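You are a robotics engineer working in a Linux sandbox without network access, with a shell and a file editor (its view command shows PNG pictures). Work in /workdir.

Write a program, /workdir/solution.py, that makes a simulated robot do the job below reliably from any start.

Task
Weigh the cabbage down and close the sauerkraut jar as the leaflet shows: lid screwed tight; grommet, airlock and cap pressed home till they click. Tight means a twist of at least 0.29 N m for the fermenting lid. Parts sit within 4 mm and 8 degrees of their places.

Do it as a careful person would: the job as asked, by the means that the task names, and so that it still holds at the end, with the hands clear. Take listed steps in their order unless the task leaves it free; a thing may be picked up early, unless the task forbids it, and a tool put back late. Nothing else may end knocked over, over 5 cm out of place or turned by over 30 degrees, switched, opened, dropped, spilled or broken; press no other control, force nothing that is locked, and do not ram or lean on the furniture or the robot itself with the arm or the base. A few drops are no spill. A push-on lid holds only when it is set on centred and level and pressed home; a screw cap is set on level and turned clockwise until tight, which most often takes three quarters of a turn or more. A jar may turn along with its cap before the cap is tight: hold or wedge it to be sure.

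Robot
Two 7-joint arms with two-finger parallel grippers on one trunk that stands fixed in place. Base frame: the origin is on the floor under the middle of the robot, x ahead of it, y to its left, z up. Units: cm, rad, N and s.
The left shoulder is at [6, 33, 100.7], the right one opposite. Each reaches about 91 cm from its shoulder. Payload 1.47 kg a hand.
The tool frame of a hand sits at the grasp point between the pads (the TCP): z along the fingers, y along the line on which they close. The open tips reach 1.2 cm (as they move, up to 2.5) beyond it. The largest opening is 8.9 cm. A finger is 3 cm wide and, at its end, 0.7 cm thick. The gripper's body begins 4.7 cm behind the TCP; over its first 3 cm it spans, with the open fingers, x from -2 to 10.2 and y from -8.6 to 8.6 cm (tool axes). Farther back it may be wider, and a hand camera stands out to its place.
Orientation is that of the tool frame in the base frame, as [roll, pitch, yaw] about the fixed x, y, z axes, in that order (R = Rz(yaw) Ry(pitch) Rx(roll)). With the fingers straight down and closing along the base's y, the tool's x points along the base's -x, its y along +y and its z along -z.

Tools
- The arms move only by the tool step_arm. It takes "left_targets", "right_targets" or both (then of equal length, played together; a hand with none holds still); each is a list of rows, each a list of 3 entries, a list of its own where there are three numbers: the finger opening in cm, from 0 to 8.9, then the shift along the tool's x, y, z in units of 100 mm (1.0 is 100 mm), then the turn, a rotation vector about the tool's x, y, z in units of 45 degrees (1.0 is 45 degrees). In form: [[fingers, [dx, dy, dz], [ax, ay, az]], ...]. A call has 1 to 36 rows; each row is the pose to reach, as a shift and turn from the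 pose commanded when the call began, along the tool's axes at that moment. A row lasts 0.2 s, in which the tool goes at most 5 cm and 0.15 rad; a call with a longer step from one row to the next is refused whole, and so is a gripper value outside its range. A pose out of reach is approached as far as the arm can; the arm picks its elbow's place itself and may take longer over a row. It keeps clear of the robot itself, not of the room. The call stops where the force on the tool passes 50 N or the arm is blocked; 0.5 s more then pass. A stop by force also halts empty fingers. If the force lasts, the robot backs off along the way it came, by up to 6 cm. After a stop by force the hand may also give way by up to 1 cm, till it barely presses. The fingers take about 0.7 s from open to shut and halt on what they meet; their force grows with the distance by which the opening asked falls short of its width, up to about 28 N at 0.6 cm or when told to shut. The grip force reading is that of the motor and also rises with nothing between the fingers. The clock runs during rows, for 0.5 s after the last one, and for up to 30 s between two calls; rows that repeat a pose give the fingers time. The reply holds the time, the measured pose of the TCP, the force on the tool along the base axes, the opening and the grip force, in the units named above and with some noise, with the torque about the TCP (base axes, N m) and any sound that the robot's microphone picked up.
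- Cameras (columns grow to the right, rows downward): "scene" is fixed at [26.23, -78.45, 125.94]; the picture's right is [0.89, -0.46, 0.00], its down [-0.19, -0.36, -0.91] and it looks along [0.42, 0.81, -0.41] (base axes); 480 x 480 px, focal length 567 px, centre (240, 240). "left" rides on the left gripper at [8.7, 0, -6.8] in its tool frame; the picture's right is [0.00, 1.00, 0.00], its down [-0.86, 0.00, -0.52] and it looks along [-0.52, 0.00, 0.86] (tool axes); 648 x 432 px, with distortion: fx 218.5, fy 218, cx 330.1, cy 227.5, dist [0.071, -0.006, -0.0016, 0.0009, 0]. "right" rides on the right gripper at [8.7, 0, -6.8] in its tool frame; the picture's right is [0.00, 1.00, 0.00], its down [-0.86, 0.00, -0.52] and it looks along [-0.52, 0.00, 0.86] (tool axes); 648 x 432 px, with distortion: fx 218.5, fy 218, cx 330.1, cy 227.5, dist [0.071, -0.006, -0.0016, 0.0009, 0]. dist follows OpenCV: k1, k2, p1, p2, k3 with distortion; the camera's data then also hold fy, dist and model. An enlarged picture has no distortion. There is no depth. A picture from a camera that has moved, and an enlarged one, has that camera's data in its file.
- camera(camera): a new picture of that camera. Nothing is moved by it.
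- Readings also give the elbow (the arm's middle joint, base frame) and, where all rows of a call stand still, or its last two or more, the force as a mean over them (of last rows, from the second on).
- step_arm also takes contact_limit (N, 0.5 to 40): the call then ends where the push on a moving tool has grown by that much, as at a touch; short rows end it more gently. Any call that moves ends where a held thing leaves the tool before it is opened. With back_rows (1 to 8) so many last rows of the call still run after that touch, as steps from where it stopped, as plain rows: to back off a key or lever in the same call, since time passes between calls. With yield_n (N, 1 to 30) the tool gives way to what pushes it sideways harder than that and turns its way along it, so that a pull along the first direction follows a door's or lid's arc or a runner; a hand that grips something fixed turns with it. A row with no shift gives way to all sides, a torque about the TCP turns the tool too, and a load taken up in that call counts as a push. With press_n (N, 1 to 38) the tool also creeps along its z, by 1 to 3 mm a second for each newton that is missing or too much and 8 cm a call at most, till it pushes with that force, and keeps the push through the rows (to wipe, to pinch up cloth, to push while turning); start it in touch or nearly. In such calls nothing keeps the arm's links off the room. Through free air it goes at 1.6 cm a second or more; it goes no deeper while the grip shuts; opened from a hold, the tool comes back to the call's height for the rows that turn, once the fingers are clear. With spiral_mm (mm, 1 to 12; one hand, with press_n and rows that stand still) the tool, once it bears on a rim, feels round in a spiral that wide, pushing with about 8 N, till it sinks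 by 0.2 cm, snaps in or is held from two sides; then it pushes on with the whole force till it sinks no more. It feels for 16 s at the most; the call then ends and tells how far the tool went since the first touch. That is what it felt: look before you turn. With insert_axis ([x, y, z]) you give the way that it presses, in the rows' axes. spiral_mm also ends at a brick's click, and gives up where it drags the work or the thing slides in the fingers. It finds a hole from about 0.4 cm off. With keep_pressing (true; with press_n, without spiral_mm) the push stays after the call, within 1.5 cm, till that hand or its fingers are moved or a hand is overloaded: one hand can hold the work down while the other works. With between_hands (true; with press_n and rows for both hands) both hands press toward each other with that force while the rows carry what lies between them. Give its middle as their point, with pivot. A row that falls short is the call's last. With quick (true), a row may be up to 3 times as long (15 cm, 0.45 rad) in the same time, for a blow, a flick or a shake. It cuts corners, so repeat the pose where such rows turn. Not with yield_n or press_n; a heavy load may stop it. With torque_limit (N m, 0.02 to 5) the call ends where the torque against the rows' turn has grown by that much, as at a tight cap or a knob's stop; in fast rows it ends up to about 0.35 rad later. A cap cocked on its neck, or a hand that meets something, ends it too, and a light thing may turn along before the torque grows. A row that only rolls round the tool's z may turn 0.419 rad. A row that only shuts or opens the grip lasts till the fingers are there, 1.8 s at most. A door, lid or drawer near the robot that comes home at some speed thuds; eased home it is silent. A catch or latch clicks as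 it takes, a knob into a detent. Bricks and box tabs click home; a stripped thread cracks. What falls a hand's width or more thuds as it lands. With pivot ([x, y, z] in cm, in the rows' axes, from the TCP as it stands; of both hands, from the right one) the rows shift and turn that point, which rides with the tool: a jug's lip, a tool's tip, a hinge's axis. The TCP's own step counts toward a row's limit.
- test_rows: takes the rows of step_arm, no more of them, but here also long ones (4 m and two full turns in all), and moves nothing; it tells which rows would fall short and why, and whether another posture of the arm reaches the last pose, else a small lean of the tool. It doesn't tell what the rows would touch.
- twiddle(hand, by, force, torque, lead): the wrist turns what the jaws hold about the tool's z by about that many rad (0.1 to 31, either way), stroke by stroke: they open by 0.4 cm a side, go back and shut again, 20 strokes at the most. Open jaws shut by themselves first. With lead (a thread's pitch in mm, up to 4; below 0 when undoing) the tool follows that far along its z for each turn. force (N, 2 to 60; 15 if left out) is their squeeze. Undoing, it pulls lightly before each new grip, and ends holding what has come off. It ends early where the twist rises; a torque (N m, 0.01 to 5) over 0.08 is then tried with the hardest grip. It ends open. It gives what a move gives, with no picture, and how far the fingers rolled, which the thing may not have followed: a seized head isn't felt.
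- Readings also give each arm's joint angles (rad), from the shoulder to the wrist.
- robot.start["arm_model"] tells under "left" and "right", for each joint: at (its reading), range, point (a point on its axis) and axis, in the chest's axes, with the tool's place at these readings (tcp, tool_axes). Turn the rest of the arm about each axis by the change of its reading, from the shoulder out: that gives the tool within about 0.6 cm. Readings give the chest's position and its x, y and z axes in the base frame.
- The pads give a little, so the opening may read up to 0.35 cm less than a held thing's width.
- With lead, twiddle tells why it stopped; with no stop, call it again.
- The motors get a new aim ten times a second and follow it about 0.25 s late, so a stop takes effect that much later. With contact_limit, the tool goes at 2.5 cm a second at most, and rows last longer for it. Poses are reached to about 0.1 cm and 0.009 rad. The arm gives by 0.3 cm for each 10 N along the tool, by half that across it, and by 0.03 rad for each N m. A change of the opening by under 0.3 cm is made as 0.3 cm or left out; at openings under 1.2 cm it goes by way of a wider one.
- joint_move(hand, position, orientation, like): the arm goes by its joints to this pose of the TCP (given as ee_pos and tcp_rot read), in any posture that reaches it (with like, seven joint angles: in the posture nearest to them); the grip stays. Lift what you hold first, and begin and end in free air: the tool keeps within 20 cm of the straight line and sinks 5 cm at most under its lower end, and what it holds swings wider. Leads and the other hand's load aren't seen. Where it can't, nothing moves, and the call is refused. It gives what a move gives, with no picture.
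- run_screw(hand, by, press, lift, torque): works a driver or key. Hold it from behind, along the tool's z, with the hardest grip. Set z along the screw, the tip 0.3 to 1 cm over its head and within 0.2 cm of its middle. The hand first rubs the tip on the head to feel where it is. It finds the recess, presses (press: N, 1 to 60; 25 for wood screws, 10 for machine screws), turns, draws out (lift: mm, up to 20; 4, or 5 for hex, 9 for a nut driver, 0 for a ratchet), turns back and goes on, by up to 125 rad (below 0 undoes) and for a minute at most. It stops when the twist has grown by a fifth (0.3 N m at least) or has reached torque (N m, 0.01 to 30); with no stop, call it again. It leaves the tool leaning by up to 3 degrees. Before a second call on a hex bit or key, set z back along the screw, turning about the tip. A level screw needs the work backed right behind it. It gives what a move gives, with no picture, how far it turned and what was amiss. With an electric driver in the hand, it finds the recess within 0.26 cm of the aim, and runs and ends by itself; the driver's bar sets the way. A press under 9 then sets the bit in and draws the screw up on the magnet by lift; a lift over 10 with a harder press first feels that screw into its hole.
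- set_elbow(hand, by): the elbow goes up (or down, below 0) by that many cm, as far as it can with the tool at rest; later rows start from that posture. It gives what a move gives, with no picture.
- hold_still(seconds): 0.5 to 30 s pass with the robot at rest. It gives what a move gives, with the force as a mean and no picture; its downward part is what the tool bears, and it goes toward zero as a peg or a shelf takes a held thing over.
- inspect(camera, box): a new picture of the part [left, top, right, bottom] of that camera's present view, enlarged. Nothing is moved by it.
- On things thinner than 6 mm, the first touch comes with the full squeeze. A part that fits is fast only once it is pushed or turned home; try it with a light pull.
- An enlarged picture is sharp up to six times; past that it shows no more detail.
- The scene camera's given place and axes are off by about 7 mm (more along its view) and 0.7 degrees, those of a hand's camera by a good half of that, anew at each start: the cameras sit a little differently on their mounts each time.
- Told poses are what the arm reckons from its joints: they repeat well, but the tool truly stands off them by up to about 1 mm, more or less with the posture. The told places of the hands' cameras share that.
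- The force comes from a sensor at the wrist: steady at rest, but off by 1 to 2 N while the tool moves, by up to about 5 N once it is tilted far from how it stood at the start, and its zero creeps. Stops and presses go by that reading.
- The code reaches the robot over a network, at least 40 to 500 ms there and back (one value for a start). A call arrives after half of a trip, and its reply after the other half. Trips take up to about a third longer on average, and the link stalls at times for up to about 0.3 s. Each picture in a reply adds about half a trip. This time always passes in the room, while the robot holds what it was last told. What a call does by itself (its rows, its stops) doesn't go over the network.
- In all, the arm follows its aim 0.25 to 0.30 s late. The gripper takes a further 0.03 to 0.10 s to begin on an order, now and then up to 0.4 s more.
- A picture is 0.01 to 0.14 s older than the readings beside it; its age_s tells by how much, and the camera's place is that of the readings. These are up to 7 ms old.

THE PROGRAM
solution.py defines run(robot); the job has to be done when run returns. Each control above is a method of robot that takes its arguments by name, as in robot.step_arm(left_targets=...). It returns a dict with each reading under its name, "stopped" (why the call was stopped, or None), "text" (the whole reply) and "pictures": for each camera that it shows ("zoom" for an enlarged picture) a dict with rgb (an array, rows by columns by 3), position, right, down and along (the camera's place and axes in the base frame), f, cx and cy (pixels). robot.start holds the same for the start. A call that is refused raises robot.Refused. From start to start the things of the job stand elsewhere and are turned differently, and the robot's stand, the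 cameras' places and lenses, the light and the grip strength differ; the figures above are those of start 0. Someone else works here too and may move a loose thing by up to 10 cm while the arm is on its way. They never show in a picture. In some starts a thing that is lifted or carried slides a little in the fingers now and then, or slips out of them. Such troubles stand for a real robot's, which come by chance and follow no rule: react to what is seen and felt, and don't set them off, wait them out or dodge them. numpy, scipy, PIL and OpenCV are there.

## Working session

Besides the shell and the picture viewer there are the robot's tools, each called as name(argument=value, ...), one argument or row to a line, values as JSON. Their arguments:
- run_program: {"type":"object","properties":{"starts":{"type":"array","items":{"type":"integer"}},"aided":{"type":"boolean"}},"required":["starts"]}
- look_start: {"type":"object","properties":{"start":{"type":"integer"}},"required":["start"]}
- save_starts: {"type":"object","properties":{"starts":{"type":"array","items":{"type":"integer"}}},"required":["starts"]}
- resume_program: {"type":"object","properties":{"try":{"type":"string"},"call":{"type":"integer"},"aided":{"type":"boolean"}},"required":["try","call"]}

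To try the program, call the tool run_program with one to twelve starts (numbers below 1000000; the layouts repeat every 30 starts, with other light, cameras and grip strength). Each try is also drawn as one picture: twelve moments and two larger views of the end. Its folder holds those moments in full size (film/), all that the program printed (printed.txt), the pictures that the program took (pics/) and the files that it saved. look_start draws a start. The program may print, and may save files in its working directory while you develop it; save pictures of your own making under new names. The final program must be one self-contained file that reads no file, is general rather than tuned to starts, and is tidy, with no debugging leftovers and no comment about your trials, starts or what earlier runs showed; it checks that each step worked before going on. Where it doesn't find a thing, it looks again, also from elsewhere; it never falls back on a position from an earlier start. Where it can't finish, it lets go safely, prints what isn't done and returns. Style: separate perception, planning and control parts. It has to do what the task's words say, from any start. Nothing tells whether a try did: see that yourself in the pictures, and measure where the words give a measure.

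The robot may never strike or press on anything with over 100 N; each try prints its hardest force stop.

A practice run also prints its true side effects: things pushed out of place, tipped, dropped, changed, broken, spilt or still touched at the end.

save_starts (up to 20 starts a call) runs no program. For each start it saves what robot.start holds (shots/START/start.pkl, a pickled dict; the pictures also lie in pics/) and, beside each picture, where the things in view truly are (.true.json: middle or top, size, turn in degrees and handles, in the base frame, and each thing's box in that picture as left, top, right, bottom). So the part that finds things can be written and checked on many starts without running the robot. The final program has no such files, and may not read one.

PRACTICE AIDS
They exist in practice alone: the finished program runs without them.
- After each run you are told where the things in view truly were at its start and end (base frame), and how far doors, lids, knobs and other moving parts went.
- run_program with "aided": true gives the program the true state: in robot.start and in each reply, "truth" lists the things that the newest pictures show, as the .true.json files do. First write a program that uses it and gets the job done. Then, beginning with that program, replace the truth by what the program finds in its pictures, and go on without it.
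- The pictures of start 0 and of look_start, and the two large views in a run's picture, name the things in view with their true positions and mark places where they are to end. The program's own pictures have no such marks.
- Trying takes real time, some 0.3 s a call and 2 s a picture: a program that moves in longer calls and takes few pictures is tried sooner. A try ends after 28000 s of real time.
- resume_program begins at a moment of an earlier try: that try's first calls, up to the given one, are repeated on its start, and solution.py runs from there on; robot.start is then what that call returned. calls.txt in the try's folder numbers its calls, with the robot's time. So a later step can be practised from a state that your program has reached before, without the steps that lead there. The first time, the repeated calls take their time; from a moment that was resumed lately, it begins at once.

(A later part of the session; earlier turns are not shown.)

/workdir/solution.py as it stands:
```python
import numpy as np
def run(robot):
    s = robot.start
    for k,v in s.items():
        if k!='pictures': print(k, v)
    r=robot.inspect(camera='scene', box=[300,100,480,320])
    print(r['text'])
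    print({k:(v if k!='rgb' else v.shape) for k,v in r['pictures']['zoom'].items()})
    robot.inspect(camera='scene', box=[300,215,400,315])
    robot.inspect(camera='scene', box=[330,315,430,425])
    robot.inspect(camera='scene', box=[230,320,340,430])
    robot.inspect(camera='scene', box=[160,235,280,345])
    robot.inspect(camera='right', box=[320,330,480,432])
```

```bash
cd /workdir; cat > tmp/mont.py <<'EOF'
import pickle, json, numpy as np, cv2
ims=[];ims2=[]
for i in list(range(20))+list(range(30,50)):
    s=pickle.load(open(f'shots/{i}/start.pkl','rb'))
    ims.append(cv2.resize(s['pictures']['scene']['rgb'],(400,400),interpolation=cv2.INTER_AREA))
    ims2.append(cv2.resize(s['pictures']['right']['rgb'],(486,324),interpolation=cv2.INTER_AREA))
    t={}
    for c in ['scene','left','right']:
        for th in json.load(open(f'shots/{i}/pics/000_{c}.true.json'))['things']:
            th.pop('box',None)
            t[json.dumps(th)]=th
    print(i, s['left_ee_pos'], s['right_ee_pos'], s['chest position'], s['pictures']['scene']['position'], s['pictures']['scene']['f'], s['pictures']['right']['f'])
    if i<20:
      for k,th in t.items():
        if 'size' not in th or th['name'] in ('press disc','sauerkraut jar','slate slab','dust cap') or th['name'] not in 'half weight sealing ring float bell fermenting lid rubber grommet airlock cup': print('    ',list(th.values()))
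m=np.vstack([np.hstack(ims[r*5:r*5+5]) for r in range(4)])
cv2.imwrite('tmp/m1.png',m[:,:,::-1])
m=np.vstack([np.hstack(ims[20+r*5:20+r*5+5]) for r in range(4)])
cv2.imwrite('tmp/m3.png',m[:,:,::-1])
m=np.vstack([np.hstack(ims2[r*4:r*4+4]) for r in range(5)])
cv2.imwrite('tmp/m2.png',m[:,:,::-1])
EOF
python3 tmp/mont.py
```

```text
0 [37.68, 10.74, 111.0] [40.6, -22.24, 106.89] [-0.01, -0.0, 100.7] [ 26.23 -78.45 125.94] 567.1 218.5
     ['press disc', [62.5, 3.5, 76.7], [7.4, 7.4, 3.5], -90.0, 0, [75.0, 78.5]]
     ['dust cap', [66.5, -31.2, 75.6], [4.1, 4.1, 1.2], -90.0, 0, [75.0, 76.2]]
1 [50.76, 7.53, 109.57] [36.06, -29.03, 109.08] [-0.01, -0.0, 100.69] [  3.2   49.8  110.34] 637.5 218.5
     ['press disc', [62.5, 3.5, 76.7], [7.4, 7.4, 3.5], -90.0, 0, [75.0, 78.5]]
     ['dust cap', [66.5, -31.2, 75.6], [4.1, 4.1, 1.2], -90.0, 0, [75.0, 76.2]]
2 [38.14, 8.95, 106.2] [40.61, -22.21, 103.51] [-0.01, -0.0, 100.7] [  17.26 -117.33  120.58] 659.4 218.5
     ['press disc', [62.5, 3.5, 76.7], [7.4, 7.4, 3.5], -90.0, 0, [75.0, 78.5]]
     ['dust cap', [66.5, -31.2, 75.6], [4.1, 4.1, 1.2], -90.0, 0, [75.0, 76.2]]
3 [59.3, 8.56, 104.58] [33.8, -19.79, 112.01] [-0.0, 0.01, 100.68] [   4.86 -111.09  122.34] 659.4 218.5
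     ['press disc', [62.5, 3.5, 76.7], [7.4, 7.4, 3.5], -90.0, 0, [75.0, 78.5]]
     ['dust cap', [66.5, -31.2, 75.6], [4.1, 4.1, 1.2], -90.0, 0, [75.0, 76.2]]
     ['sauerkraut jar', [81.5, -9.0, 81.3], [9.2, 9.2, 12.6], -90.0, 0, [75.0, 87.6]]
     ['slate slab', [73.5, -9.0, 75.7], [53.0, 34.0, 3.4], -90.0, 0, [74.0, 77.4]]
     ['orange t-shirt', [76.1, 34.3, 77.2], [[71.0, 24.2, 74.4], [87.9, 39.0, 74.8], [80.5, 44.1, 74.2], [66.1, 27.2, 74.4]], 85.1, [[76.6, 26.4, 74.1], [75.7, 33.6, 74.1], [85.9, 39.2, 74.1], [68.4, 28.8, 74.1]], 0.21, [78.3, 42.6, 74.5]]
4 [37.6, 10.93, 109.5] [43.34, -31.18, 103.29] [-0.0, 0.02, 100.7] [ 28.38 -77.09 119.53] 518.6 218.5
     ['press disc', [62.5, 3.5, 76.7], [7.4, 7.4, 3.5], -90.0, 0, [75.0, 78.5]]
     ['dust cap', [66.5, -31.2, 75.6], [4.1, 4.1, 1.2], -90.0, 0, [75.0, 76.2]]
5 [45.8, 6.65, 102.98] [32.56, -21.69, 113.48] [-0.01, -0.01, 100.71] [-18.41 -94.   120.06] 659.4 218.5
     ['press disc', [62.5, 3.5, 76.7], [7.4, 7.4, 3.5], -90.0, 0, [75.0, 78.5]]
     ['dust cap', [66.5, -31.2, 75.6], [4.1, 4.1, 1.2], -90.0, 0, [75.0, 76.2]]
     ['slate slab', [73.5, -9.0, 75.7], [53.0, 34.0, 3.4], -90.0, 0, [74.0, 77.4]]
6 [38.38, 7.98, 112.05] [29.78, -65.2, 111.03] [0.0, -0.01, 100.7] [  28.02 -109.16  132.9 ] 659.4 218.5
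     ['press disc', [62.5, 3.5, 76.7], [7.4, 7.4, 3.5], -90.0, 0, [75.0, 78.5]]
     ['dust cap', [66.5, -31.2, 75.6], [4.1, 4.1, 1.2], -90.0, 0, [75.0, 76.2]]
7 [37.88, 9.87, 106.85] [43.97, -32.31, 104.5] [-0.0, -0.01, 100.68] [ 36.7  -84.22 126.11] 538.0 218.5
     ['press disc', [62.5, 3.5, 76.7], [7.4, 7.4, 3.5], -90.0, 0, [75.0, 78.5]]
     ['dust cap', [66.5, -31.2, 75.6], [4.1, 4.1, 1.2], -90.0, 0, [75.0, 76.2]]
8 [44.11, 14.01, 104.22] [40.28, -22.78, 108.14] [-0.01, 0.0, 100.71] [  30.  -119.1  124.5] 659.4 218.5
     ['press disc', [62.5, 3.5, 76.7], [7.4, 7.4, 3.5], -90.0, 0, [75.0, 78.5]]
     ['dust cap', [66.5, -31.2, 75.6], [4.1, 4.1, 1.2], -90.0, 0, [75.0, 76.2]]
9 [37.96, 9.71, 111.76] [40.31, -22.65, 106.55] [-0.01, -0.01, 100.69] [ 23.94 -83.29 107.86] 569.0 218.5
     ['press disc', [62.5, 3.5, 76.7], [7.4, 7.4, 3.5], -90.0, 0, [75.0, 78.5]]
     ['dust cap', [66.5, -31.2, 75.6], [4.1, 4.1, 1.2], -90.0, 0, [75.0, 76.2]]
10 [39.82, 54.49, 109.27] [34.15, -19.16, 112.41] [-0.01, -0.0, 100.68] [ 47.85 100.98 125.73] 647.9 218.5
     ['press disc', [62.5, 3.5, 76.7], [7.4, 7.4, 3.5], -90.0, 0, [75.0, 78.5]]
     ['dust cap', [66.5, -31.2, 75.6], [4.1, 4.1, 1.2], -90.0, 0, [75.0, 76.2]]
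11 [38.5, 7.51, 106.13] [51.98, -30.45, 103.12] [0.02, -0.0, 100.68] [ 53.8  -90.55 109.66] 429.7 218.5
     ['press disc', [62.5, 3.5, 76.7], [7.4, 7.4, 3.5], -90.0, 0, [75.0, 78.5]]
     ['dust cap', [66.5, -31.2, 75.6], [4.1, 4.1, 1.2], -90.0, 0, [75.0, 76.2]]
     ['slate slab', [73.5, -9.0, 75.7], [53.0, 34.0, 3.4], -90.0, 0, [74.0, 77.4]]
     ['sauerkraut jar', [81.5, -9.0, 81.3], [9.2, 9.2, 12.6], -90.0, 0, [75.0, 87.6]]
12 [52.85, 7.67, 112.0] [40.21, -22.86, 109.84] [0.01, 0.01, 100.69] [  16.92 -109.26  133.48] 659.4 218.5
     ['press disc', [62.5, 3.5, 76.7], [7.4, 7.4, 3.5], -90.0, 0, [75.0, 78.5]]
     ['dust cap', [66.5, -31.2, 75.6], [4.1, 4.1, 1.2], -90.0, 0, [75.0, 76.2]]
13 [37.6, 11.02, 111.12] [37.7, -26.68, 107.41] [-0.0, -0.0, 100.68] [   6.3  -109.32  115.17] 659.4 218.5
     ['press disc', [62.5, 3.5, 76.7], [7.4, 7.4, 3.5], -90.0, 0, [75.0, 78.5]]
     ['dust cap', [66.5, -31.2, 75.6], [4.1, 4.1, 1.2], -90.0, 0, [75.0, 76.2]]
14 [38.82, 4.99, 105.81] [36.44, -28.56, 111.23] [-0.01, 0.0, 100.69] [ 30.76 -82.97 108.88] 510.9 218.5
     ['press disc', [62.5, 3.5, 76.7], [7.4, 7.4, 3.5], -90.0, 0, [75.0, 78.5]]
     ['dust cap', [66.5, -31.2, 75.6], [4.1, 4.1, 1.2], -90.0, 0, [75.0, 76.2]]
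15 [45.75, 6.92, 112.36] [36.35, -28.66, 108.01] [0.01, -0.0, 100.7] [ 20.05 -76.08 109.23] 491.6 218.5
     ['press disc', [62.5, 3.5, 76.7], [7.4, 7.4, 3.5], -90.0, 0, [75.0, 78.5]]
     ['dust cap', [66.5, -31.2, 75.6], [4.1, 4.1, 1.2], -90.0, 0, [75.0, 76.2]]
16 [53.33, 7.29, 112.34] [36.57, -28.35, 113.43] [0.02, 0.01, 100.71] [ 12.67  53.36 114.25] 518.3 218.5
     ['press disc', [62.5, 3.5, 76.7], [7.4, 7.4, 3.5], -90.0, 0, [75.0, 78.5]]
     ['dust cap', [66.5, -31.2, 75.6], [4.1, 4.1, 1.2], -90.0, 0, [75.0, 76.2]]
17 [44.77, 11.67, 102.73] [43.21, -25.29, 107.99] [-0.02, -0.0, 100.68] [ 39.46 -87.56 119.26] 505.7 218.5
     ['press disc', [62.5, 3.5, 76.7], [7.4, 7.4, 3.5], -90.0, 0, [75.0, 78.5]]
     ['dust cap', [66.5, -31.2, 75.6], [4.1, 4.1, 1.2], -90.0, 0, [75.0, 76.2]]
18 [38.86, 4.72, 110.09] [38.88, -24.95, 111.27] [0.0, -0.0, 100.71] [ 48.73 -89.15 111.91] 420.3 218.5
     ['press disc', [62.5, 3.5, 76.7], [7.4, 7.4, 3.5], -90.0, 0, [75.0, 78.5]]
     ['dust cap', [66.5, -31.2, 75.6], [4.1, 4.1, 1.2], -90.0, 0, [75.0, 76.2]]
19 [38.84, 5.7, 108.57] [39.1, -24.69, 104.96] [0.0, -0.01, 100.69] [ 26.74 -81.27 109.26] 468.3 218.5
     ['press disc', [62.5, 3.5, 76.7], [7.4, 7.4, 3.5], -90.0, 0, [75.0, 78.5]]
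     ['dust cap', [66.5, -31.2, 75.6], [4.1, 4.1, 1.2], -90.0, 0, [75.0, 76.2]]
30 [45.24, 9.64, 103.64] [42.49, -32.38, 105.21] [0.01, 0.02, 100.71] [  7.57 -67.27 119.53] 592.9 218.5
31 [38.18, 8.67, 110.47] [45.32, -34.03, 103.53] [0.01, 0.01, 100.69] [  4.68 -68.06 115.38] 569.9 218.5
32 [44.77, 11.74, 105.47] [37.46, -27.24, 113.33] [0.01, 0.0, 100.68] [ 35.61 -83.56 126.53] 580.2 218.5
33 [38.19, 9.15, 108.73] [42.4, -28.32, 111.83] [0.01, 0.0, 100.69] [ 29.49 -82.54 121.36] 590.3 218.5
34 [45.73, 6.89, 103.2] [44.08, -29.56, 103.56] [-0.0, 0.0, 100.71] [ -0.18  84.06 119.36] 659.4 218.5
35 [38.27, 8.19, 106.73] [37.4, -27.24, 109.56] [-0.01, 0.01, 100.7] [  9.51 -72.1  107.85] 560.4 218.5
36 [39.87, 54.46, 113.6] [37.55, -27.09, 113.66] [-0.0, 0.0, 100.7] [  32.79 -112.84  132.94] 648.6 218.5
37 [45.3, 9.53, 104.13] [34.0, -19.43, 112.62] [-0.01, -0.01, 100.7] [   1.9  -110.04  119.56] 659.4 218.5
38 [39.84, 54.44, 108.99] [37.16, -27.61, 108.77] [-0.01, 0.0, 100.69] [ 44.61 -82.93 110.75] 421.0 218.5
39 [37.91, 9.57, 113.12] [36.43, -28.52, 110.37] [-0.0, -0.01, 100.7] [ 36.14  64.07 126.37] 448.3 218.5
40 [37.84, 10.12, 111.98] [43.93, -26.16, 107.51] [0.0, 0.0, 100.69] [ 29.01 -78.03 126.68] 502.8 218.5
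41 [38.34, 7.89, 107.0] [52.39, -30.64, 103.19] [0.01, 0.01, 100.69] [ 35.38  64.56 117.55] 512.9 218.5
42 [38.09, 8.96, 109.3] [38.27, -26.01, 109.47] [0.0, 0.01, 100.7] [ 43.11  67.59 112.43] 488.0 218.5
43 [38.6, 6.6, 112.01] [57.04, -34.33, 103.23] [0.0, 0.01, 100.69] [ 32.73 -78.51 127.23] 494.9 218.5
44 [38.84, 4.67, 109.3] [34.21, -19.06, 113.12] [0.01, 0.01, 100.69] [ 13.87 -71.8  112.02] 517.8 218.5
45 [39.83, 54.42, 113.71] [40.6, -22.26, 107.85] [-0.01, 0.01, 100.7] [ 46.18 -84.61 111.84] 429.6 218.5
46 [37.25, 12.01, 108.17] [38.62, -25.44, 108.58] [0.02, -0.01, 100.71] [ -0.67 -99.57 137.43] 659.4 218.5
47 [38.15, 8.94, 107.5] [37.04, -27.85, 109.45] [0.0, 0.0, 100.7] [ 22.54 -79.09 120.32] 540.6 218.5
48 [38.51, 7.07, 113.52] [39.25, -24.52, 107.11] [0.0, 0.01, 100.71] [ 20.76 -76.54 114.31] 482.8 218.5
49 [52.06, 7.5, 113.15] [39.92, -23.4, 106.61] [-0.01, -0.01, 100.7] [  12.3  -110.93  122.64] 659.4 218.5
```

View /workdir/tmp/m1.png

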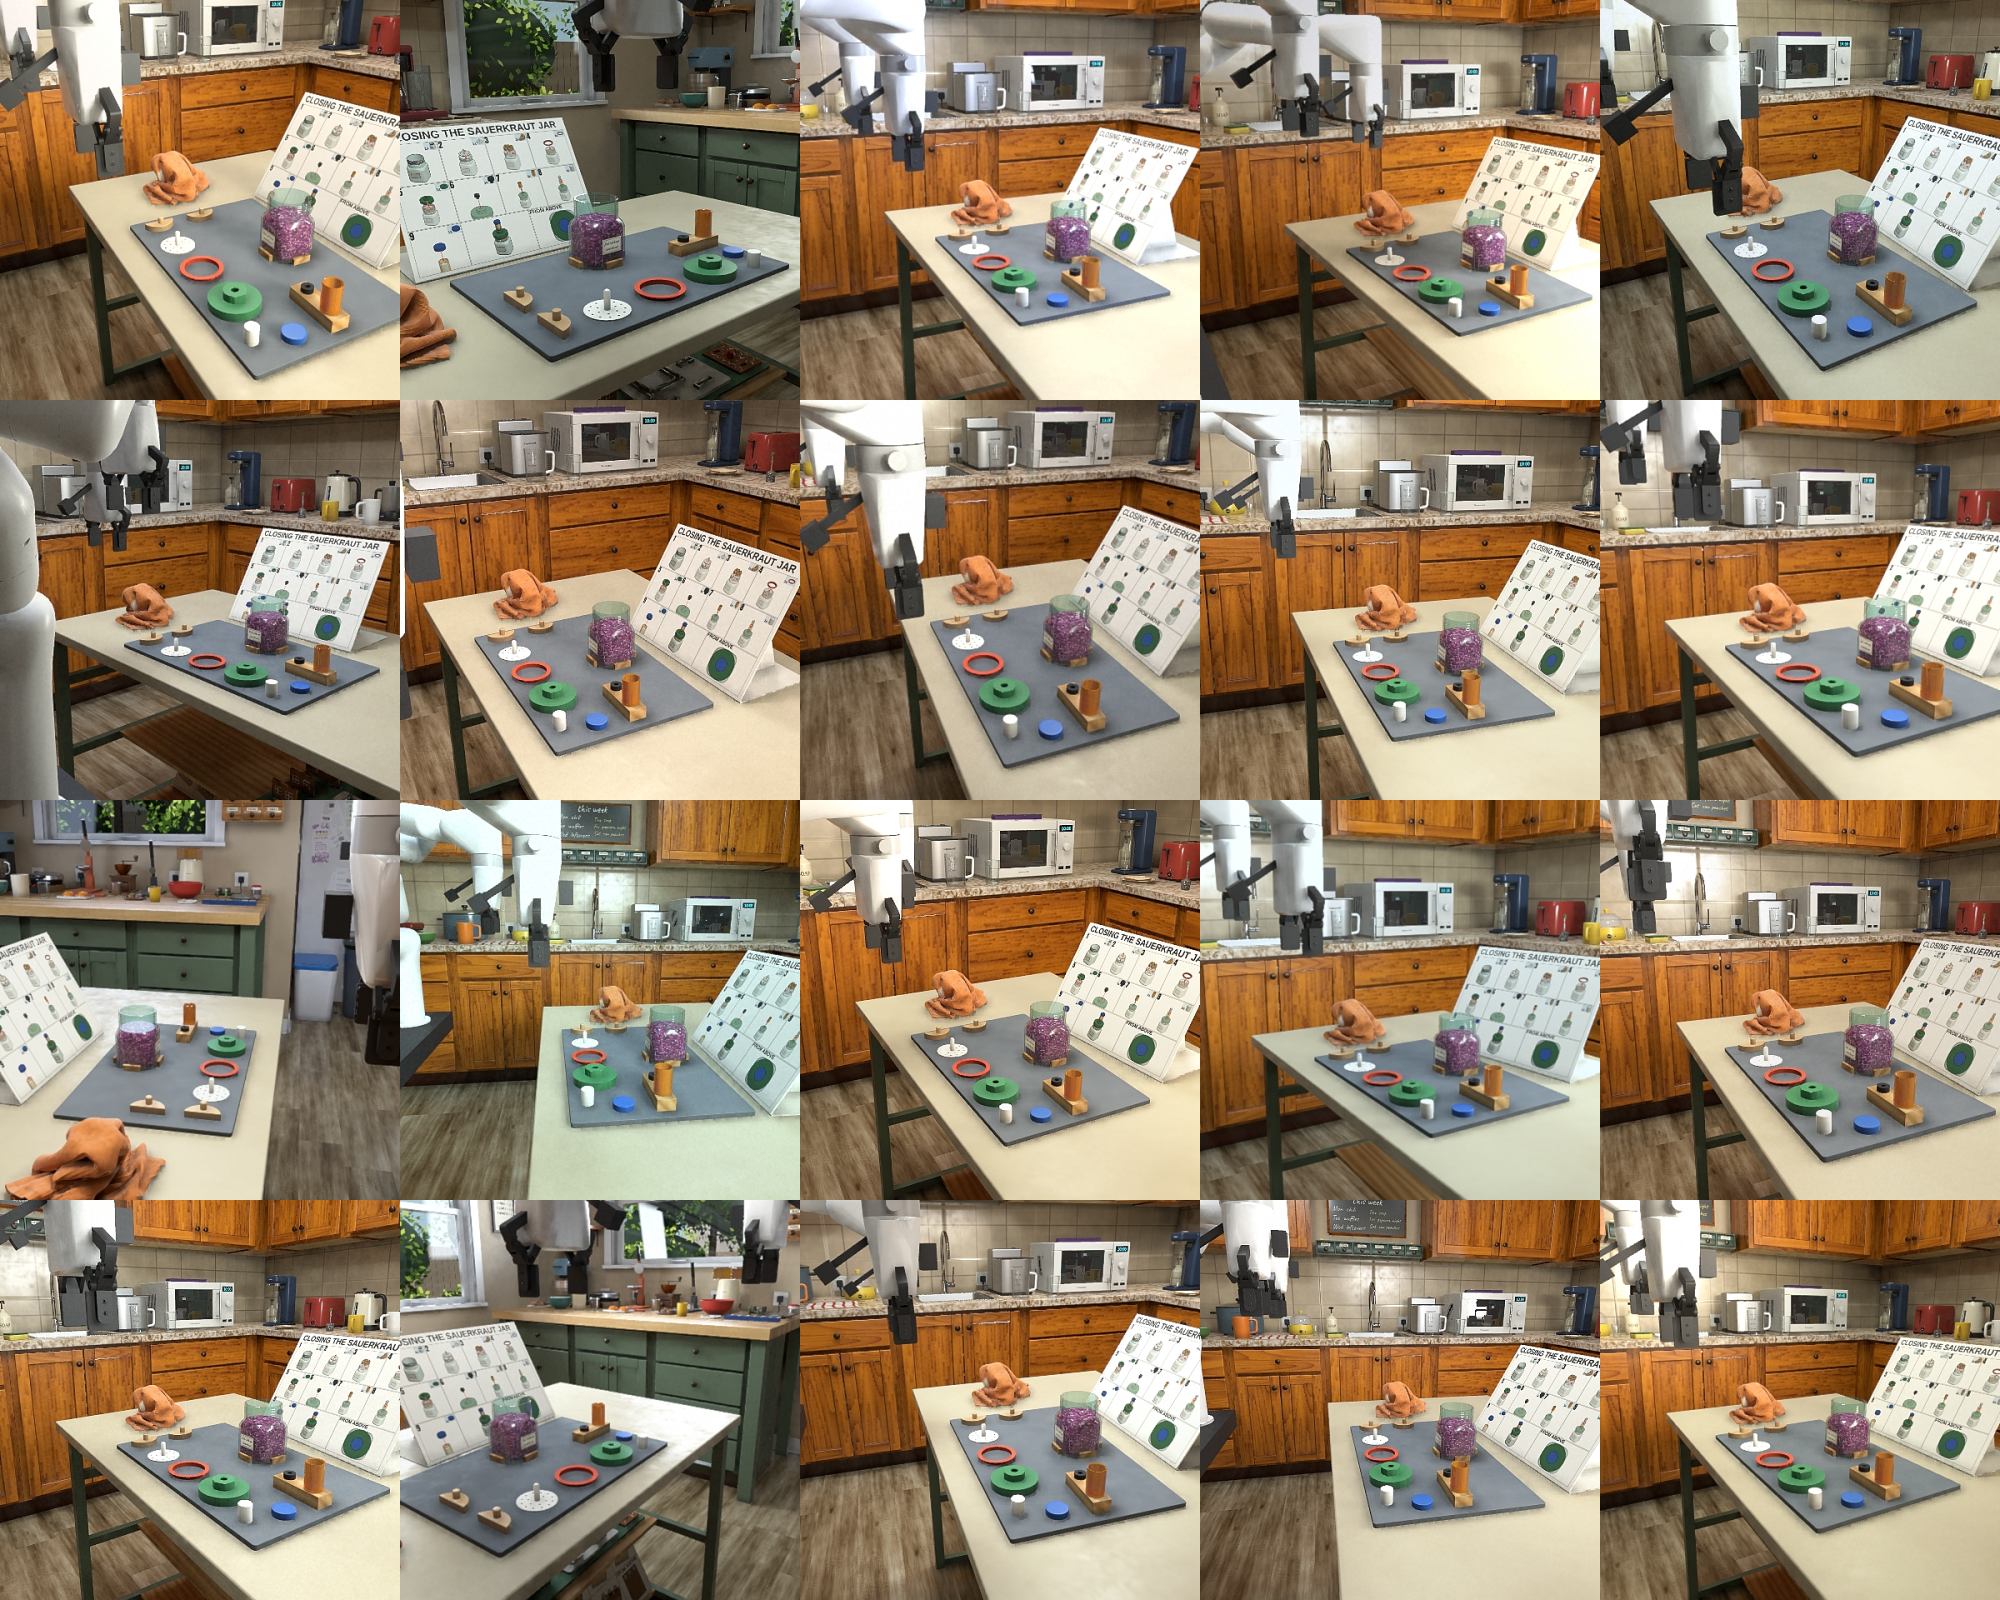

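```bash
cd /workdir; cat > tmp/chk.py <<'EOF'
import pickle, json, numpy as np, collections
c=collections.Counter()
for i in list(range(20))+list(range(30,50)):
    t={}
    for cam in ['scene','left','right']:
        for th in json.load(open(f'shots/{i}/pics/000_{cam}.true.json'))['things']:
            th.pop('box',None)
            t[json.dumps(th)]=th
    for k in t: c[k]+=1
    s=pickle.load(open(f'shots/{i}/start.pkl','rb'))
    print(i,s['left_tcp_rot'],s['right_tcp_rot'],s['left_joint angles'],s['right_joint angles'])
for k,v in c.items(): print(v,k[:300])
EOF
python3 tmp/chk.py
```

```text
0 [3.14, 0.0, 3.142] [-3.142, 0.0, 3.14] [0.892, -0.307, -0.229, 1.936, -0.07, 1.506, -2.463] [1.356, -0.621, -0.773, 2.115, -0.421, 1.506, -2.428]
1 [3.142, 0.0, 3.14] [3.142, 0.002, -3.142] [0.122, 0.148, 0.44, 1.508, -0.063, 1.499, -2.58] [1.267, -0.885, -0.674, 2.178, -0.508, 1.705, -2.416]
2 [3.142, 0.0, 3.142] [3.141, 0.002, 3.14] [0.665, -0.265, -0.019, 2.044, -0.005, 1.361, -2.494] [1.361, -0.641, -0.812, 2.21, -0.454, 1.421, -2.409]
3 [-3.14, 0.0, 3.142] [-3.14, 0.0, -3.141] [0.021, 0.443, 0.564, 1.295, -0.23, 1.468, -2.576] [1.098, -0.634, -0.426, 2.1, -0.25, 1.63, -2.409]
4 [3.138, 0.0, -3.142] [-3.141, 0.0, 3.141] [0.899, -0.319, -0.237, 1.988, -0.077, 1.466, -2.459] [-1.127, -0.663, 0.897, 2.176, 0.508, 1.438, 2.719]
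5 [-3.141, 0.0, 3.14] [3.141, 0.0, 3.14] [0.504, -0.007, 0.08, 1.868, 0.0, 1.281, -2.559] [1.11, -0.696, -0.426, 2.086, -0.271, 1.703, -2.402]
6 [-3.142, 0.0, 3.14] [3.14, 0.0, 3.141] [0.691, -0.22, -0.028, 1.833, -0.007, 1.527, -2.478] [-0.871, -0.253, -0.054, 1.894, -0.012, 1.503, 2.218]
7 [3.141, 0.0, 3.14] [-3.142, 0.002, 3.14] [0.885, -0.297, -0.22, 2.047, -0.065, 1.386, -2.456] [1.1, -0.569, -0.845, 2.136, -0.421, 1.421, -2.733]
8 [3.141, 0.0, 3.141] [3.141, 0.0, 3.142] [1.295, -0.255, -0.742, 2.014, -0.176, 1.319, -2.529] [1.356, -0.639, -0.759, 2.087, -0.424, 1.55, -2.428]
9 [-3.141, 0.0, 3.141] [-3.141, 0.0, 3.14] [0.675, -0.267, -0.038, 1.887, -0.01, 1.522, -2.503] [1.346, -0.639, -0.768, 2.135, -0.429, 1.504, -2.424]
10 [-3.142, 0.0, -3.142] [3.141, 0.0, 3.141] [-0.869, -0.271, 0.258, 1.951, 0.068, 1.452, 2.513] [1.119, -0.611, -0.435, 2.072, -0.244, 1.634, -2.403]
11 [-3.141, 0.002, 3.14] [-3.142, 0.0, 3.14] [0.819, -0.229, -0.134, 2.007, -0.033, 1.36, -2.449] [-1.438, 0.606, 1.827, 1.89, -0.59, 1.449, -2.618]
12 [-3.14, 0.002, 3.14] [-3.14, 0.0, 3.142] [0.089, 0.244, 0.497, 1.328, -0.115, 1.595, -2.573] [1.361, -0.63, -0.749, 2.037, -0.414, 1.595, -2.435]
13 [-3.141, 0.0, 3.141] [3.141, 0.0, -3.141] [0.897, -0.316, -0.236, 1.939, -0.073, 1.511, -2.464] [1.274, -0.792, -0.707, 2.19, -0.482, 1.602, -2.426]
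14 [-3.142, 0.0, 3.14] [-3.14, 0.002, 3.142] [0.628, -0.164, 0.072, 1.957, 0.012, 1.349, -2.447] [1.309, -0.852, -0.67, 2.098, -0.497, 1.751, -2.41]
15 [-3.141, 0.0, 3.142] [3.141, 0.0, 3.14] [0.492, 0.01, 0.089, 1.58, -0.002, 1.552, -2.56] [1.239, -0.862, -0.677, 2.208, -0.497, 1.66, -2.433]
16 [-3.14, 0.0, -3.14] [3.142, 0.0, -3.142] [0.22, 0.265, 0.349, 1.274, -0.089, 1.618, -2.587] [1.326, -0.819, -0.66, 2.019, -0.476, 1.794, -2.419]
17 [-3.142, 0.0, -3.141] [-3.142, 0.0, -3.142] [0.473, -0.12, 0.028, 2.0, 0.003, 1.264, -2.642] [1.583, -0.761, -0.934, 2.009, -0.588, 1.634, -2.375]
18 [-3.141, 0.0, 3.139] [3.142, 0.002, -3.14] [0.644, -0.147, 0.059, 1.817, 0.009, 1.473, -2.44] [1.335, -0.7, -0.709, 2.033, -0.436, 1.667, -2.435]
19 [3.142, 0.002, 3.141] [-3.142, 0.002, -3.142] [0.644, -0.175, 0.045, 1.888, 0.007, 1.426, -2.452] [1.3, -0.726, -0.756, 2.224, -0.476, 1.499, -2.419]
30 [3.141, 0.0, 3.14] [-3.14, 0.0, 3.141] [0.478, -0.077, 0.056, 1.927, 0.005, 1.292, -2.611] [-1.124, -0.674, 0.841, 2.15, 0.485, 1.491, 2.693]
31 [-3.141, 0.0, 3.14] [3.14, 0.0, 3.14] [0.855, -0.251, -0.178, 1.904, -0.044, 1.485, -2.454] [1.138, -0.553, -0.93, 2.117, -0.442, 1.395, -2.772]
32 [-3.141, 0.0, 3.142] [-3.138, -0.002, -3.141] [0.475, -0.127, 0.026, 1.929, 0.003, 1.34, -2.642] [1.333, -0.766, -0.677, 2.0, -0.461, 1.768, -2.428]
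33 [3.14, 0.005, -3.14] [-3.14, 0.0, 3.141] [0.672, -0.265, -0.026, 1.972, -0.012, 1.431, -2.491] [1.545, -0.787, -0.873, 1.92, -0.586, 1.761, -2.421]
34 [3.142, 0.002, 3.14] [-3.141, 0.0, 3.14] [0.485, -0.014, 0.096, 1.869, 0.0, 1.285, -2.562] [1.129, -0.532, -0.833, 2.155, -0.393, 1.381, -2.691]
35 [-3.141, 0.0, 3.14] [3.142, 0.0, 3.141] [0.735, -0.244, -0.07, 2.009, -0.017, 1.377, -2.471] [1.279, -0.796, -0.686, 2.133, -0.473, 1.667, -2.433]
36 [-3.14, -0.002, 3.14] [3.142, 0.002, 3.14] [-1.08, -0.262, 0.426, 1.801, 0.108, 1.583, 2.475] [1.285, -0.733, -0.658, 1.991, -0.429, 1.751, -2.459]
37 [-3.141, 0.002, 3.14] [-3.142, 0.0, -3.142] [0.478, -0.075, 0.058, 1.911, 0.003, 1.304, -2.608] [1.114, -0.618, -0.431, 2.07, -0.246, 1.642, -2.405]
38 [3.141, 0.0, 3.14] [3.14, 0.0, 3.14] [-0.641, -0.262, 0.065, 1.96, 0.017, 1.442, 2.56] [1.265, -0.817, -0.688, 2.164, -0.482, 1.653, -2.431]
39 [-3.142, 0.0, 3.14] [3.14, 0.0, 3.14] [0.674, -0.257, -0.035, 1.836, -0.009, 1.562, -2.503] [1.295, -0.859, -0.675, 2.128, -0.497, 1.726, -2.412]
40 [-3.141, 0.0, -3.141] [-3.142, 0.0, 3.141] [0.878, -0.284, -0.209, 1.888, -0.059, 1.531, -2.463] [1.585, -0.764, -0.96, 2.007, -0.604, 1.627, -2.396]
41 [-3.142, 0.0, 3.14] [3.138, 0.002, 3.137] [0.695, -0.237, -0.031, 1.993, -0.007, 1.384, -2.477] [-1.445, 0.564, 1.803, 1.88, -0.552, 1.426, -2.653]
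42 [-3.142, 0.0, 3.14] [-3.142, 0.002, 3.14] [0.864, -0.265, -0.188, 1.95, -0.049, 1.454, -2.454] [1.302, -0.752, -0.705, 2.112, -0.461, 1.639, -2.429]
43 [-3.141, 0.0, -3.141] [3.14, 0.0, 3.141] [0.641, -0.185, 0.035, 1.801, 0.007, 1.525, -2.466] [1.913, -0.686, -1.513, 1.681, -0.684, 1.52, -2.686]
44 [-3.142, 0.0, 3.139] [-3.141, 0.0, 3.141] [0.646, -0.15, 0.059, 1.841, 0.009, 1.45, -2.44] [1.129, -0.602, -0.438, 2.044, -0.243, 1.651, -2.402]
45 [-3.141, 0.0, -3.141] [-3.141, 0.001, 3.142] [-0.735, -0.239, 0.141, 1.801, 0.033, 1.578, 2.545] [1.354, -0.616, -0.764, 2.087, -0.414, 1.531, -2.433]
46 [-3.142, 0.0, 3.14] [-3.142, 0.002, -3.14] [0.702, -0.346, -0.091, 2.058, -0.031, 1.429, -2.522] [1.307, -0.738, -0.719, 2.131, -0.459, 1.606, -2.428]
47 [-3.138, 0.0, 3.142] [-3.141, 0.002, 3.14] [0.667, -0.264, -0.021, 2.005, -0.003, 1.398, -2.496] [1.267, -0.819, -0.679, 2.147, -0.48, 1.676, -2.431]
48 [-3.141, 0.0, 3.14] [3.142, 0.0, 3.141] [0.578, -0.188, 0.084, 1.759, 0.016, 1.569, -2.484] [1.318, -0.71, -0.744, 2.155, -0.456, 1.553, -2.423]
49 [-3.141, 0.0, -3.141] [3.138, 0.0, 3.138] [0.152, 0.227, 0.429, 1.306, -0.094, 1.628, -2.574] [1.328, -0.667, -0.759, 2.147, -0.436, 1.517, -2.426]
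40 {"name": "press disc", "centre": [62.5, 3.5, 76.7], "size": [7.4, 7.4, 3.5], "yaw": -90.0, "tilt": 0, "foot_top_z": [75.0, 78.5]}
40 {"name": "half weight", "centre": [62.5, 12.4, 76.5], "size": [2.9, 7.0, 3.0], "yaw": -90.0, "tilt": 0, "foot_top_z": [75.0, 78.0]}
40 {"name": "half weight", "centre": [73.0, 12.4, 76.5], "size": [2.9, 7.0, 3.0], "yaw": -90.0, "tilt": 0, "foot_top_z": [75.0, 78.0]}
40 {"name": "sealing ring", "centre": [62.5, -7.6, 75.4], "size": [8.5, 8.5, 0.9], "yaw": -90.0, "tilt": 0, "foot_top_z": [75.0, 75.9]}
40 {"name": "float bell", "centre": [60.0, -29.0, 76.5], "size": [2.4, 2.4, 3.0], "yaw": -90.0, "tilt": 0, "foot_top_z": [75.0, 78.0]}
40 {"name": "fermenting lid", "centre": [62.5, -19.8, 76.6], "size": [9.4, 9.4, 3.2], "yaw": -90.0, "tilt": 0, "foot_top_z": [75.0, 78.2]}
40 {"name": "rubber grommet", "centre": [74.0, -25.0, 77.4], "size": [2.3, 2.3, 1.9], "yaw": -90.0, "tilt": 0, "foot_top_z": [76.5, 78.4]}
40 {"name": "airlock cup", "centre": [74.0, -30.8, 78.9], "size": [3.4, 3.4, 7.3], "yaw": -90.0, "tilt": 0, "foot_top_z": [75.3, 82.6]}
40 {"name": "dust cap", "centre": [66.5, -31.2, 75.6], "size": [4.1, 4.1, 1.2], "yaw": -90.0, "tilt": 0, "foot_top_z": [75.0, 76.2]}
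4 {"name": "sauerkraut jar", "centre": [81.5, -9.0, 81.3], "size": [9.2, 9.2, 12.6], "yaw": -90.0, "tilt": 0, "foot_top_z": [75.0, 87.6]}
6 {"name": "slate slab", "centre": [73.5, -9.0, 75.7], "size": [53.0, 34.0, 3.4], "yaw": -90.0, "tilt": 0, "foot_top_z": [74.0, 77.4]}
1 {"name": "orange t-shirt", "centre": [76.1, 34.3, 77.2], "corners": [[71.0, 24.2, 74.4], [87.9, 39.0, 74.8], [80.5, 44.1, 74.2], [66.1, 27.2, 74.4]], "top_z": 85.1, "own_corners": [[76.6, 26.4, 74.1], [75.7, 33.6, 74.1], [85.9, 39.2, 74.1], [68.4, 28.8, 74.1]], "lies_open": 0.21, "neck": [78.3, 42.6
```

look_start(
  start=1,
)

```text
time_s: 0.0
left_ee_pos: [50.76, 7.53, 109.57]
left_tcp_rot: [3.142, 0.0, 3.14]
left_wrist_force: [0.0, 0.0, 0.0]
left_wrist_torque: [0.0, 0.0, 0.0]
left_grip_width: 8.88
left_gripper_force: 0.1
left_joint angles: [0.122, 0.148, 0.44, 1.508, -0.063, 1.499, -2.58]
left_elbow: [14.7, 29.71, 129.02]
right_ee_pos: [36.06, -29.03, 109.08]
right_tcp_rot: [3.142, 0.002, -3.142]
right_wrist_force: [0.0, 0.0, 0.0]
right_wrist_torque: [0.0, 0.0, 0.0]
right_grip_width: 8.88
right_gripper_force: 0.0
right_joint angles: [1.267, -0.885, -0.674, 2.178, -0.508, 1.705, -2.416]
right_elbow: [3.11, -53.1, 122.4]
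chest position: [-0.01, -0.0, 100.69]
chest axes: [[1.0, -0.0004, 0.0], [0.0004, 1.0, 0.0], [0.0, 0.0, 1.0]]
pictures: runs/004_start1/pics/000_scene.png, runs/004_start1/pics/000_right.png, runs/004_start1/pics/000_left.png
```

```bash
cd /workdir; cat > tmp/base.py <<'EOF'
import numpy as np, cv2, pickle
from scipy.spatial.transform import Rotation as Rot

def tool_R(heading, lean):
    """fingers lean outward along heading, camera on the far (upper) side"""
    return Rot.from_euler('z',heading).as_matrix() @ Rot.from_euler('y',-lean).as_matrix() @ np.diag([1.,-1,-1])

class Kin:
    def __init__(s, start, hand):
        m=start['arm_model'][hand]
        C=np.array(start['chest axes']).T; c=np.array(start['chest position'])
        s.at=np.array(m['at']); s.rng=np.array(m['range'])
        s.pt=np.array(m['point'])@C.T+c; s.ax=np.array(m['axis'])@C.T
        s.ax/=np.linalg.norm(s.ax,axis=1)[:,None]
        s.tcp=C@np.array(m['tcp'])+c; s.R=C@np.array(m['tool_axes']).T
    def fk(s,q):
        R=np.eye(3); t=np.zeros(3); P=[];A=[]
        for i in range(7):
            P.append(R@s.pt[i]+t); A.append(R@s.ax[i])
            Ri=Rot.from_rotvec(s.ax[i]*(q[i]-s.at[i])).as_matrix()
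            t=t+R@(s.pt[i]-Ri@s.pt[i]); R=R@Ri
        return R@s.tcp+t, R@s.R, np.array(P), np.array(A)
    def ik(s,p,R,q0,it=200):
        q=np.array(q0,float)
        for _ in range(it):
            pp,RR,P,A=s.fk(q)
            e=np.r_[p-pp, 30*Rot.from_matrix(R@RR.T).as_rotvec()]
            if np.linalg.norm(e)<.01: break
            J=np.r_[np.cross(A,pp-P).T,30*A.T]
            dq=J.T@np.linalg.solve(J@J.T+4*np.eye(6),e)
            dq*=min(1,.2/np.abs(dq).max())
            q=np.clip(q+dq,s.rng[:,0]+.02,s.rng[:,1]-.02)
        return q,np.linalg.norm(e)

class Arm:
    def __init__(s, robot, hand):
        s.r=robot; s.h=hand; s.last=robot.start; s.grip=8.9
        s.sync()
    def sync(s):
        s.p,s.R=s.meas()
    def meas(s):
        return np.array(s.last[s.h+'_ee_pos']), Rot.from_euler('xyz',s.last[s.h+'_tcp_rot']).as_matrix()
    def rows(s,p,R,step=4.0,turn=.13,grip=None,hold=0):
        g=s.grip if grip is None else grip
        d=s.R.T@(p-s.p); w=Rot.from_matrix(s.R.T@R).as_rotvec()
        n=int(max(1,np.ceil(np.linalg.norm(d)/step),np.ceil(np.linalg.norm(w)/turn)))
        return [[g,list(d*min(k,n)/n/10),list(w*min(k,n)/n/(np.pi/4))] for k in range(1,n+1+hold)]
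    def go(s,p=None,R=None,step=4.0,turn=.13,grip=None,hold=0,**kw):
        p=s.p if p is None else np.array(p,float); R=s.R if R is None else R
        rows=s.rows(p,R,step,turn,grip,hold)
        if grip is not None: s.grip=grip
        s.last=s.r.step_arm(**{s.h+'_targets':rows},**kw)
        s.p,s.R=p,R
        if s.last['stopped'] or 'press_n' in kw: s.sync()
        return s.last
    def show(s,tag=''):
        p,R=s.meas(); L=s.last; h=s.h
        print(tag,'t',L['time_s'],'p',p,'err',np.round(p-s.p,2),np.round(Rot.from_matrix(R@s.R.T).as_rotvec(),3),'F',L[h+'_wrist_force'],'T',L[h+'_wrist_torque'],'w',L[h+'_grip_width'],L[h+'_gripper_force'],'stop',L['stopped'],'q',L[h+'_joint angles'], 'pics',list(L.get('pictures',{})))
        extra=[l for l in L['text'].split('\n') if not l.startswith(('left_','right_','chest','time_s'))]
        if extra: print('     ',extra)
EOF
cat > tmp/k.py <<'EOF'
exec(open('tmp/base.py').read())
s=pickle.load(open('shots/0/start.pkl','rb'))
for hand in ['right','left']:
    K=Kin(s,hand)
    sh=K.pt[0]
    for z in [86,90,100,104]:
      for lean in [0,15,20,25,31,40,45]:
        p=np.array([81.5,-9,z]); h=np.arctan2(*(p-sh)[1::-1])
        out=[]
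        for dh in [-60,-45,-30,0,30,45,60]:
            q0=K.at.copy(); q0[6]=0.5
            q,e=K.ik(p,tool_R(h+np.radians(dh),np.radians(lean)),q0,80)
            out.append(round(e,1))
        print(hand,z,lean,[float(o) for o in out])
    break
EOF
python3 tmp/k.py
cat tmp/base.py > solution.py; cat >> solution.py <<'EOF'

def run(robot):
    A=Arm(robot,'right')
    print(robot.start.keys())
    D=np.radians
    for lean in [0,15,22,31]:
        r=robot.test_rows(right_targets=[A.rows(np.array([81.5,-9,92]),tool_R(D(17),D(lean)),step=400,turn=10)[-1]])
        print(lean,r['text'])
    # leaflet
    A.go([62,-9,106],tool_R(np.pi,D(-20))); A.show('leaf')
    A.go([75,-9,104],tool_R(np.pi,D(-25))); A.show('leaf')
    robot.camera(camera='right')
    A.last=robot.joint_move(hand='right',position=[55,-15,105],orientation=list(Rot.from_matrix(tool_R(0,D(31))).as_euler('xyz')));A.sync();A.show('jm')
    robot.camera(camera='right')
    A.go([65,-9,103],tool_R(D(17),D(31))); A.show('a')
    robot.camera(camera='right')
    A.go([75,-9,105],tool_R(D(0),D(75))); A.show('b')
    robot.camera(camera='right')
    robot.inspect(camera='right',box=[170,100,330,260])
    robot.inspect(camera='right',box=[320,100,480,260])
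    robot.inspect(camera='right',box=[170,220,330,380])
    robot.inspect(camera='right',box=[320,220,480,380])
EOF
```

```text
right 86 0 [5.9, 5.8, 5.7, 5.9, 29.1, 23.8, 23.6]
right 86 15 [3.4, 2.4, 1.6, 0.8, 15.7, 15.3, 15.5]
right 86 20 [2.7, 1.3, 0.2, 0.0, 8.7, 13.5, 12.8]
right 86 25 [2.0, 0.3, 0.0, 0.0, 0.6, 7.8, 11.3]
right 86 31 [1.3, 0.0, 0.0, 0.0, 0.0, 0.0, 10.1]
right 86 40 [0.3, 0.0, 0.0, 0.0, 0.0, 0.0, 4.9]
right 86 45 [0.0, 0.0, 0.0, 0.0, 0.0, 0.0, 0.0]
right 90 0 [6.4, 6.4, 6.3, 6.3, 28.8, 24.3, 24.8]
right 90 15 [3.9, 2.8, 2.1, 1.3, 15.7, 15.0, 17.3]
right 90 20 [3.2, 1.7, 0.6, 0.0, 11.1, 13.7, 14.5]
right 90 25 [2.5, 0.6, 0.0, 0.0, 1.7, 9.9, 11.6]
right 90 31 [1.6, 0.0, 0.0, 0.0, 0.0, 0.0, 8.6]
right 90 40 [0.5, 0.0, 0.0, 0.0, 0.0, 0.0, 5.7]
right 90 45 [0.0, 0.0, 0.0, 0.0, 0.0, 0.0, 1.9]
right 100 0 [8.3, 8.3, 8.3, 8.3, 8.3, 26.3, 28.3]
right 100 15 [5.8, 4.7, 3.8, 3.2, 17.5, 24.3, 21.9]
right 100 20 [5.0, 3.6, 2.4, 1.5, 14.4, 21.7, 19.4]
right 100 25 [4.2, 2.4, 0.9, 0.0, 12.2, 18.8, 17.3]
right 100 31 [3.3, 1.0, 0.0, 0.0, 0.6, 10.3, 15.3]
right 100 40 [2.0, 0.0, 0.0, 0.0, 0.0, 0.0, 12.0]
right 100 45 [1.3, 0.0, 0.0, 0.0, 0.0, 0.0, 9.1]
right 104 0 [9.2, 9.3, 9.3, 9.3, 9.3, 27.4, 29.5]
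right 104 15 [6.6, 5.7, 4.9, 4.2, 18.1, 22.9, 22.8]
right 104 20 [5.8, 4.5, 3.5, 2.6, 22.7, 20.6, 20.6]
right 104 25 [5.0, 3.4, 2.0, 0.8, 18.0, 18.5, 18.8]
right 104 31 [4.1, 2.0, 0.3, 0.0, 7.8, 16.9, 17.1]
right 104 40 [2.8, 0.0, 0.0, 0.0, 0.0, 3.1, 13.0]
right 104 45 [2.1, 0.0, 0.0, 0.0, 0.0, 0.0, 8.8]
```

run_program(
  starts=[0],
  aided=true,
)

```text
start 0: the program ran to its end; ended at 14 s after 17 calls; force stops 0; side effects: none; picture: runs/005_start0/film.png
truly, at the start (base frame, cm): press disc middle [62.5, 3.5, 76.7], turned -90.0 degrees; half weight middle [62.5, 12.4, 76.5], turned -90.0 degrees; half weight middle [73.0, 12.4, 76.5], turned -90.0 degrees; sealing ring middle [62.5, -7.6, 75.4], turned -90.0 degrees; float bell middle [60.0, -29.0, 76.5], turned -90.0 degrees; fermenting lid middle [62.5, -19.8, 76.6], turned -90.0 degrees; rubber grommet middle [74.0, -25.0, 77.4], turned -90.0 degrees; airlock cup middle [74.0, -30.8, 78.9], turned -90.0 degrees; dust cap middle [66.5, -31.2, 75.6], turned -90.0 degrees
truly, at the end (base frame, cm): press disc middle [62.5, 3.5, 76.7], turned -90.0 degrees; half weight middle [62.5, 12.4, 76.5], turned -90.0 degrees; half weight middle [73.0, 12.4, 76.5], turned -90.0 degrees; sealing ring middle [62.5, -7.6, 75.4], turned -90.0 degrees; float bell middle [60.0, -29.0, 76.5], turned -90.0 degrees; fermenting lid middle [62.5, -19.8, 76.6], turned -90.0 degrees; rubber grommet middle [74.0, -25.0, 77.4], turned -90.0 degrees; airlock cup middle [74.0, -30.8, 78.9], turned -90.0 degrees; dust cap middle [66.5, -31.2, 75.6], turned -90.0 degrees; sauerkraut jar middle [81.5, -9.0, 81.3], turned -90.0 degrees; slate slab middle [73.5, -9.0, 75.7], turned -90.0 degrees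; airlock leaflet middle [103.0, -1.0, 87.3], turned -88.0 degrees
dict_keys(['stopped', 'text', 'time_s', 'left_ee_pos', 'left_tcp_rot', 'left_wrist_force', 'left_wrist_torque', 'left_grip_width', 'left_gripper_force', 'left_joint angles', 'left_elbow', 'right_ee_pos', 'right_tcp_rot', 'right_wrist_force', 'right_wrist_torque', 'right_grip_width', 'right_gripper_force', 'right_joint angles', 'right_elbow', 'chest position', 'chest axes', 'truth', 'pictures', 'arm_model'])
0 right hand would fall short: row 1 (row 1: the arm is stretched; short by 10.3 cm and 0.628 rad; no clear posture reaches the last pose from here)
15 right hand would fall short: row 1 (row 1: the arm is stretched; short by 2.4 cm and 0.14 rad; no clear posture reaches the last pose from here; it does with the tool turned by [0.454, -0.244, 0.105] rad about the base axes)
22 every row is in reach
31 every row is in reach
leaf t 3.1 p [ 61.97  -9.08 106.03] err [-0.03 -0.08  0.03] [ 0.001 -0.003 -0.   ] F [0.1, -0.1, -0.1] T [0.01, 0.01, 0.0] w 8.9 0.1 stop None q [1.381, 0.368, -1.105, 1.637, 0.244, 1.004, -2.88] pics []
      ["right joints allow a turn about the tool's z of: [6.283, -0.175]"]
leaf t 5.3 p [ 74.9   -8.95 104.11] err [-0.1   0.05  0.11] [-0.001  0.001 -0.002] F [-0.6, 0.7, -0.2] T [-0.1, -0.08, -0.06] w 8.9 0.1 stop None q [0.871, 0.768, -0.866, 1.103, 0.499, 1.063, -3.002] pics []
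      ["right joints allow a turn about the tool's z of: [6.283, -0.175]"]
jm t 10.2 p [ 54.99 -15.02 105.05] err [0. 0. 0.] [0. 0. 0.] F [-0.4, -0.3, -0.2] T [0.03, -0.06, 0.01] w 8.9 0.1 stop None q [-1.012, -0.71, 1.196, 2.164, 0.744, 0.806, -0.134] pics []
a t 11.5 p [ 65.02  -8.92 103.02] err [0.02 0.08 0.02] [-0.     0.005 -0.003] F [-0.8, -0.2, -0.7] T [0.03, -0.17, -0.01] w 8.9 0.0 stop None q [-1.62, -0.55, 1.806, 1.796, 0.763, 0.747, -0.374] pics []
      ["right joints allow a turn about the tool's z of: [3.665, -2.967]"]
b t 13.7 p [ 74.99  -8.97 105.  ] err [-0.01  0.03  0.  ] [ 0.003 -0.003  0.001] F [-0.9, 0.7, -0.4] T [-0.05, -0.06, -0.13] w 8.9 0.1 stop None q [-2.201, -0.651, 2.651, 1.712, 0.983, -0.504, -0.463] pics []
      ["right joints allow a turn about the tool's z of: [3.84, -6.283]"]
```

```bash
cd /workdir; ls runs/005_start0/pics; cat runs/005_start0/calls.txt; cd runs/005_start0/pics; python3 -c "
import cv2,numpy as np,glob
f=sorted(glob.glob('*_right.png'))[1:]
i=[cv2.imread(x) for x in f]
cv2.imwrite('/workdir/tmp/a.png',np.vstack([np.hstack(i[:2]),np.hstack(i[2:4])]))
f=sorted(glob.glob('*_zoom.png'))
i=[cv2.imread(x) for x in f]; print([x.shape for x in i])
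cv2.imwrite('/workdir/tmp/b.png',np.vstack([np.hstack(i[:2]),np.hstack(i[2:4])]))
print(open(f[0][:-3]+'json').read())
"
```

```text
000_left.json
000_left.png
000_right.json
000_right.png
000_scene.json
000_scene.png
008_right.json
008_right.png
010_right.json
010_right.png
013_right.json
013_right.png
015_right.json
015_right.png
016_zoom.json
016_zoom.png
017_zoom.json
017_zoom.png
018_zoom.json
018_zoom.png
019_zoom.json
019_zoom.png
1 0.1 s test_rows
2 0.2 s test_rows
3 0.2 s test_rows
4 0.3 s test_rows
5 3.1 s step_arm
6 5.3 s step_arm
7 5.3 s camera
8 10.2 s joint_move
9 10.2 s camera
10 11.5 s step_arm
11 11.5 s camera
12 13.7 s step_arm
13 13.8 s camera
14 13.9 s inspect
15 14.0 s inspect
16 14.1 s inspect
17 14.2 s inspect
[(436, 648, 3), (436, 648, 3), (436, 648, 3), (436, 648, 3)]
{"position": [70.69, -8.94, 115.2], "right": [0.001, -1.0, -0.0016], "down": [-0.7195, 0.0003, -0.6944], "along": [0.6944, 0.0018, -0.7196], "f": 606.5, "cx": 539.1, "cy": 345.9, "age_s": 0.025}
```

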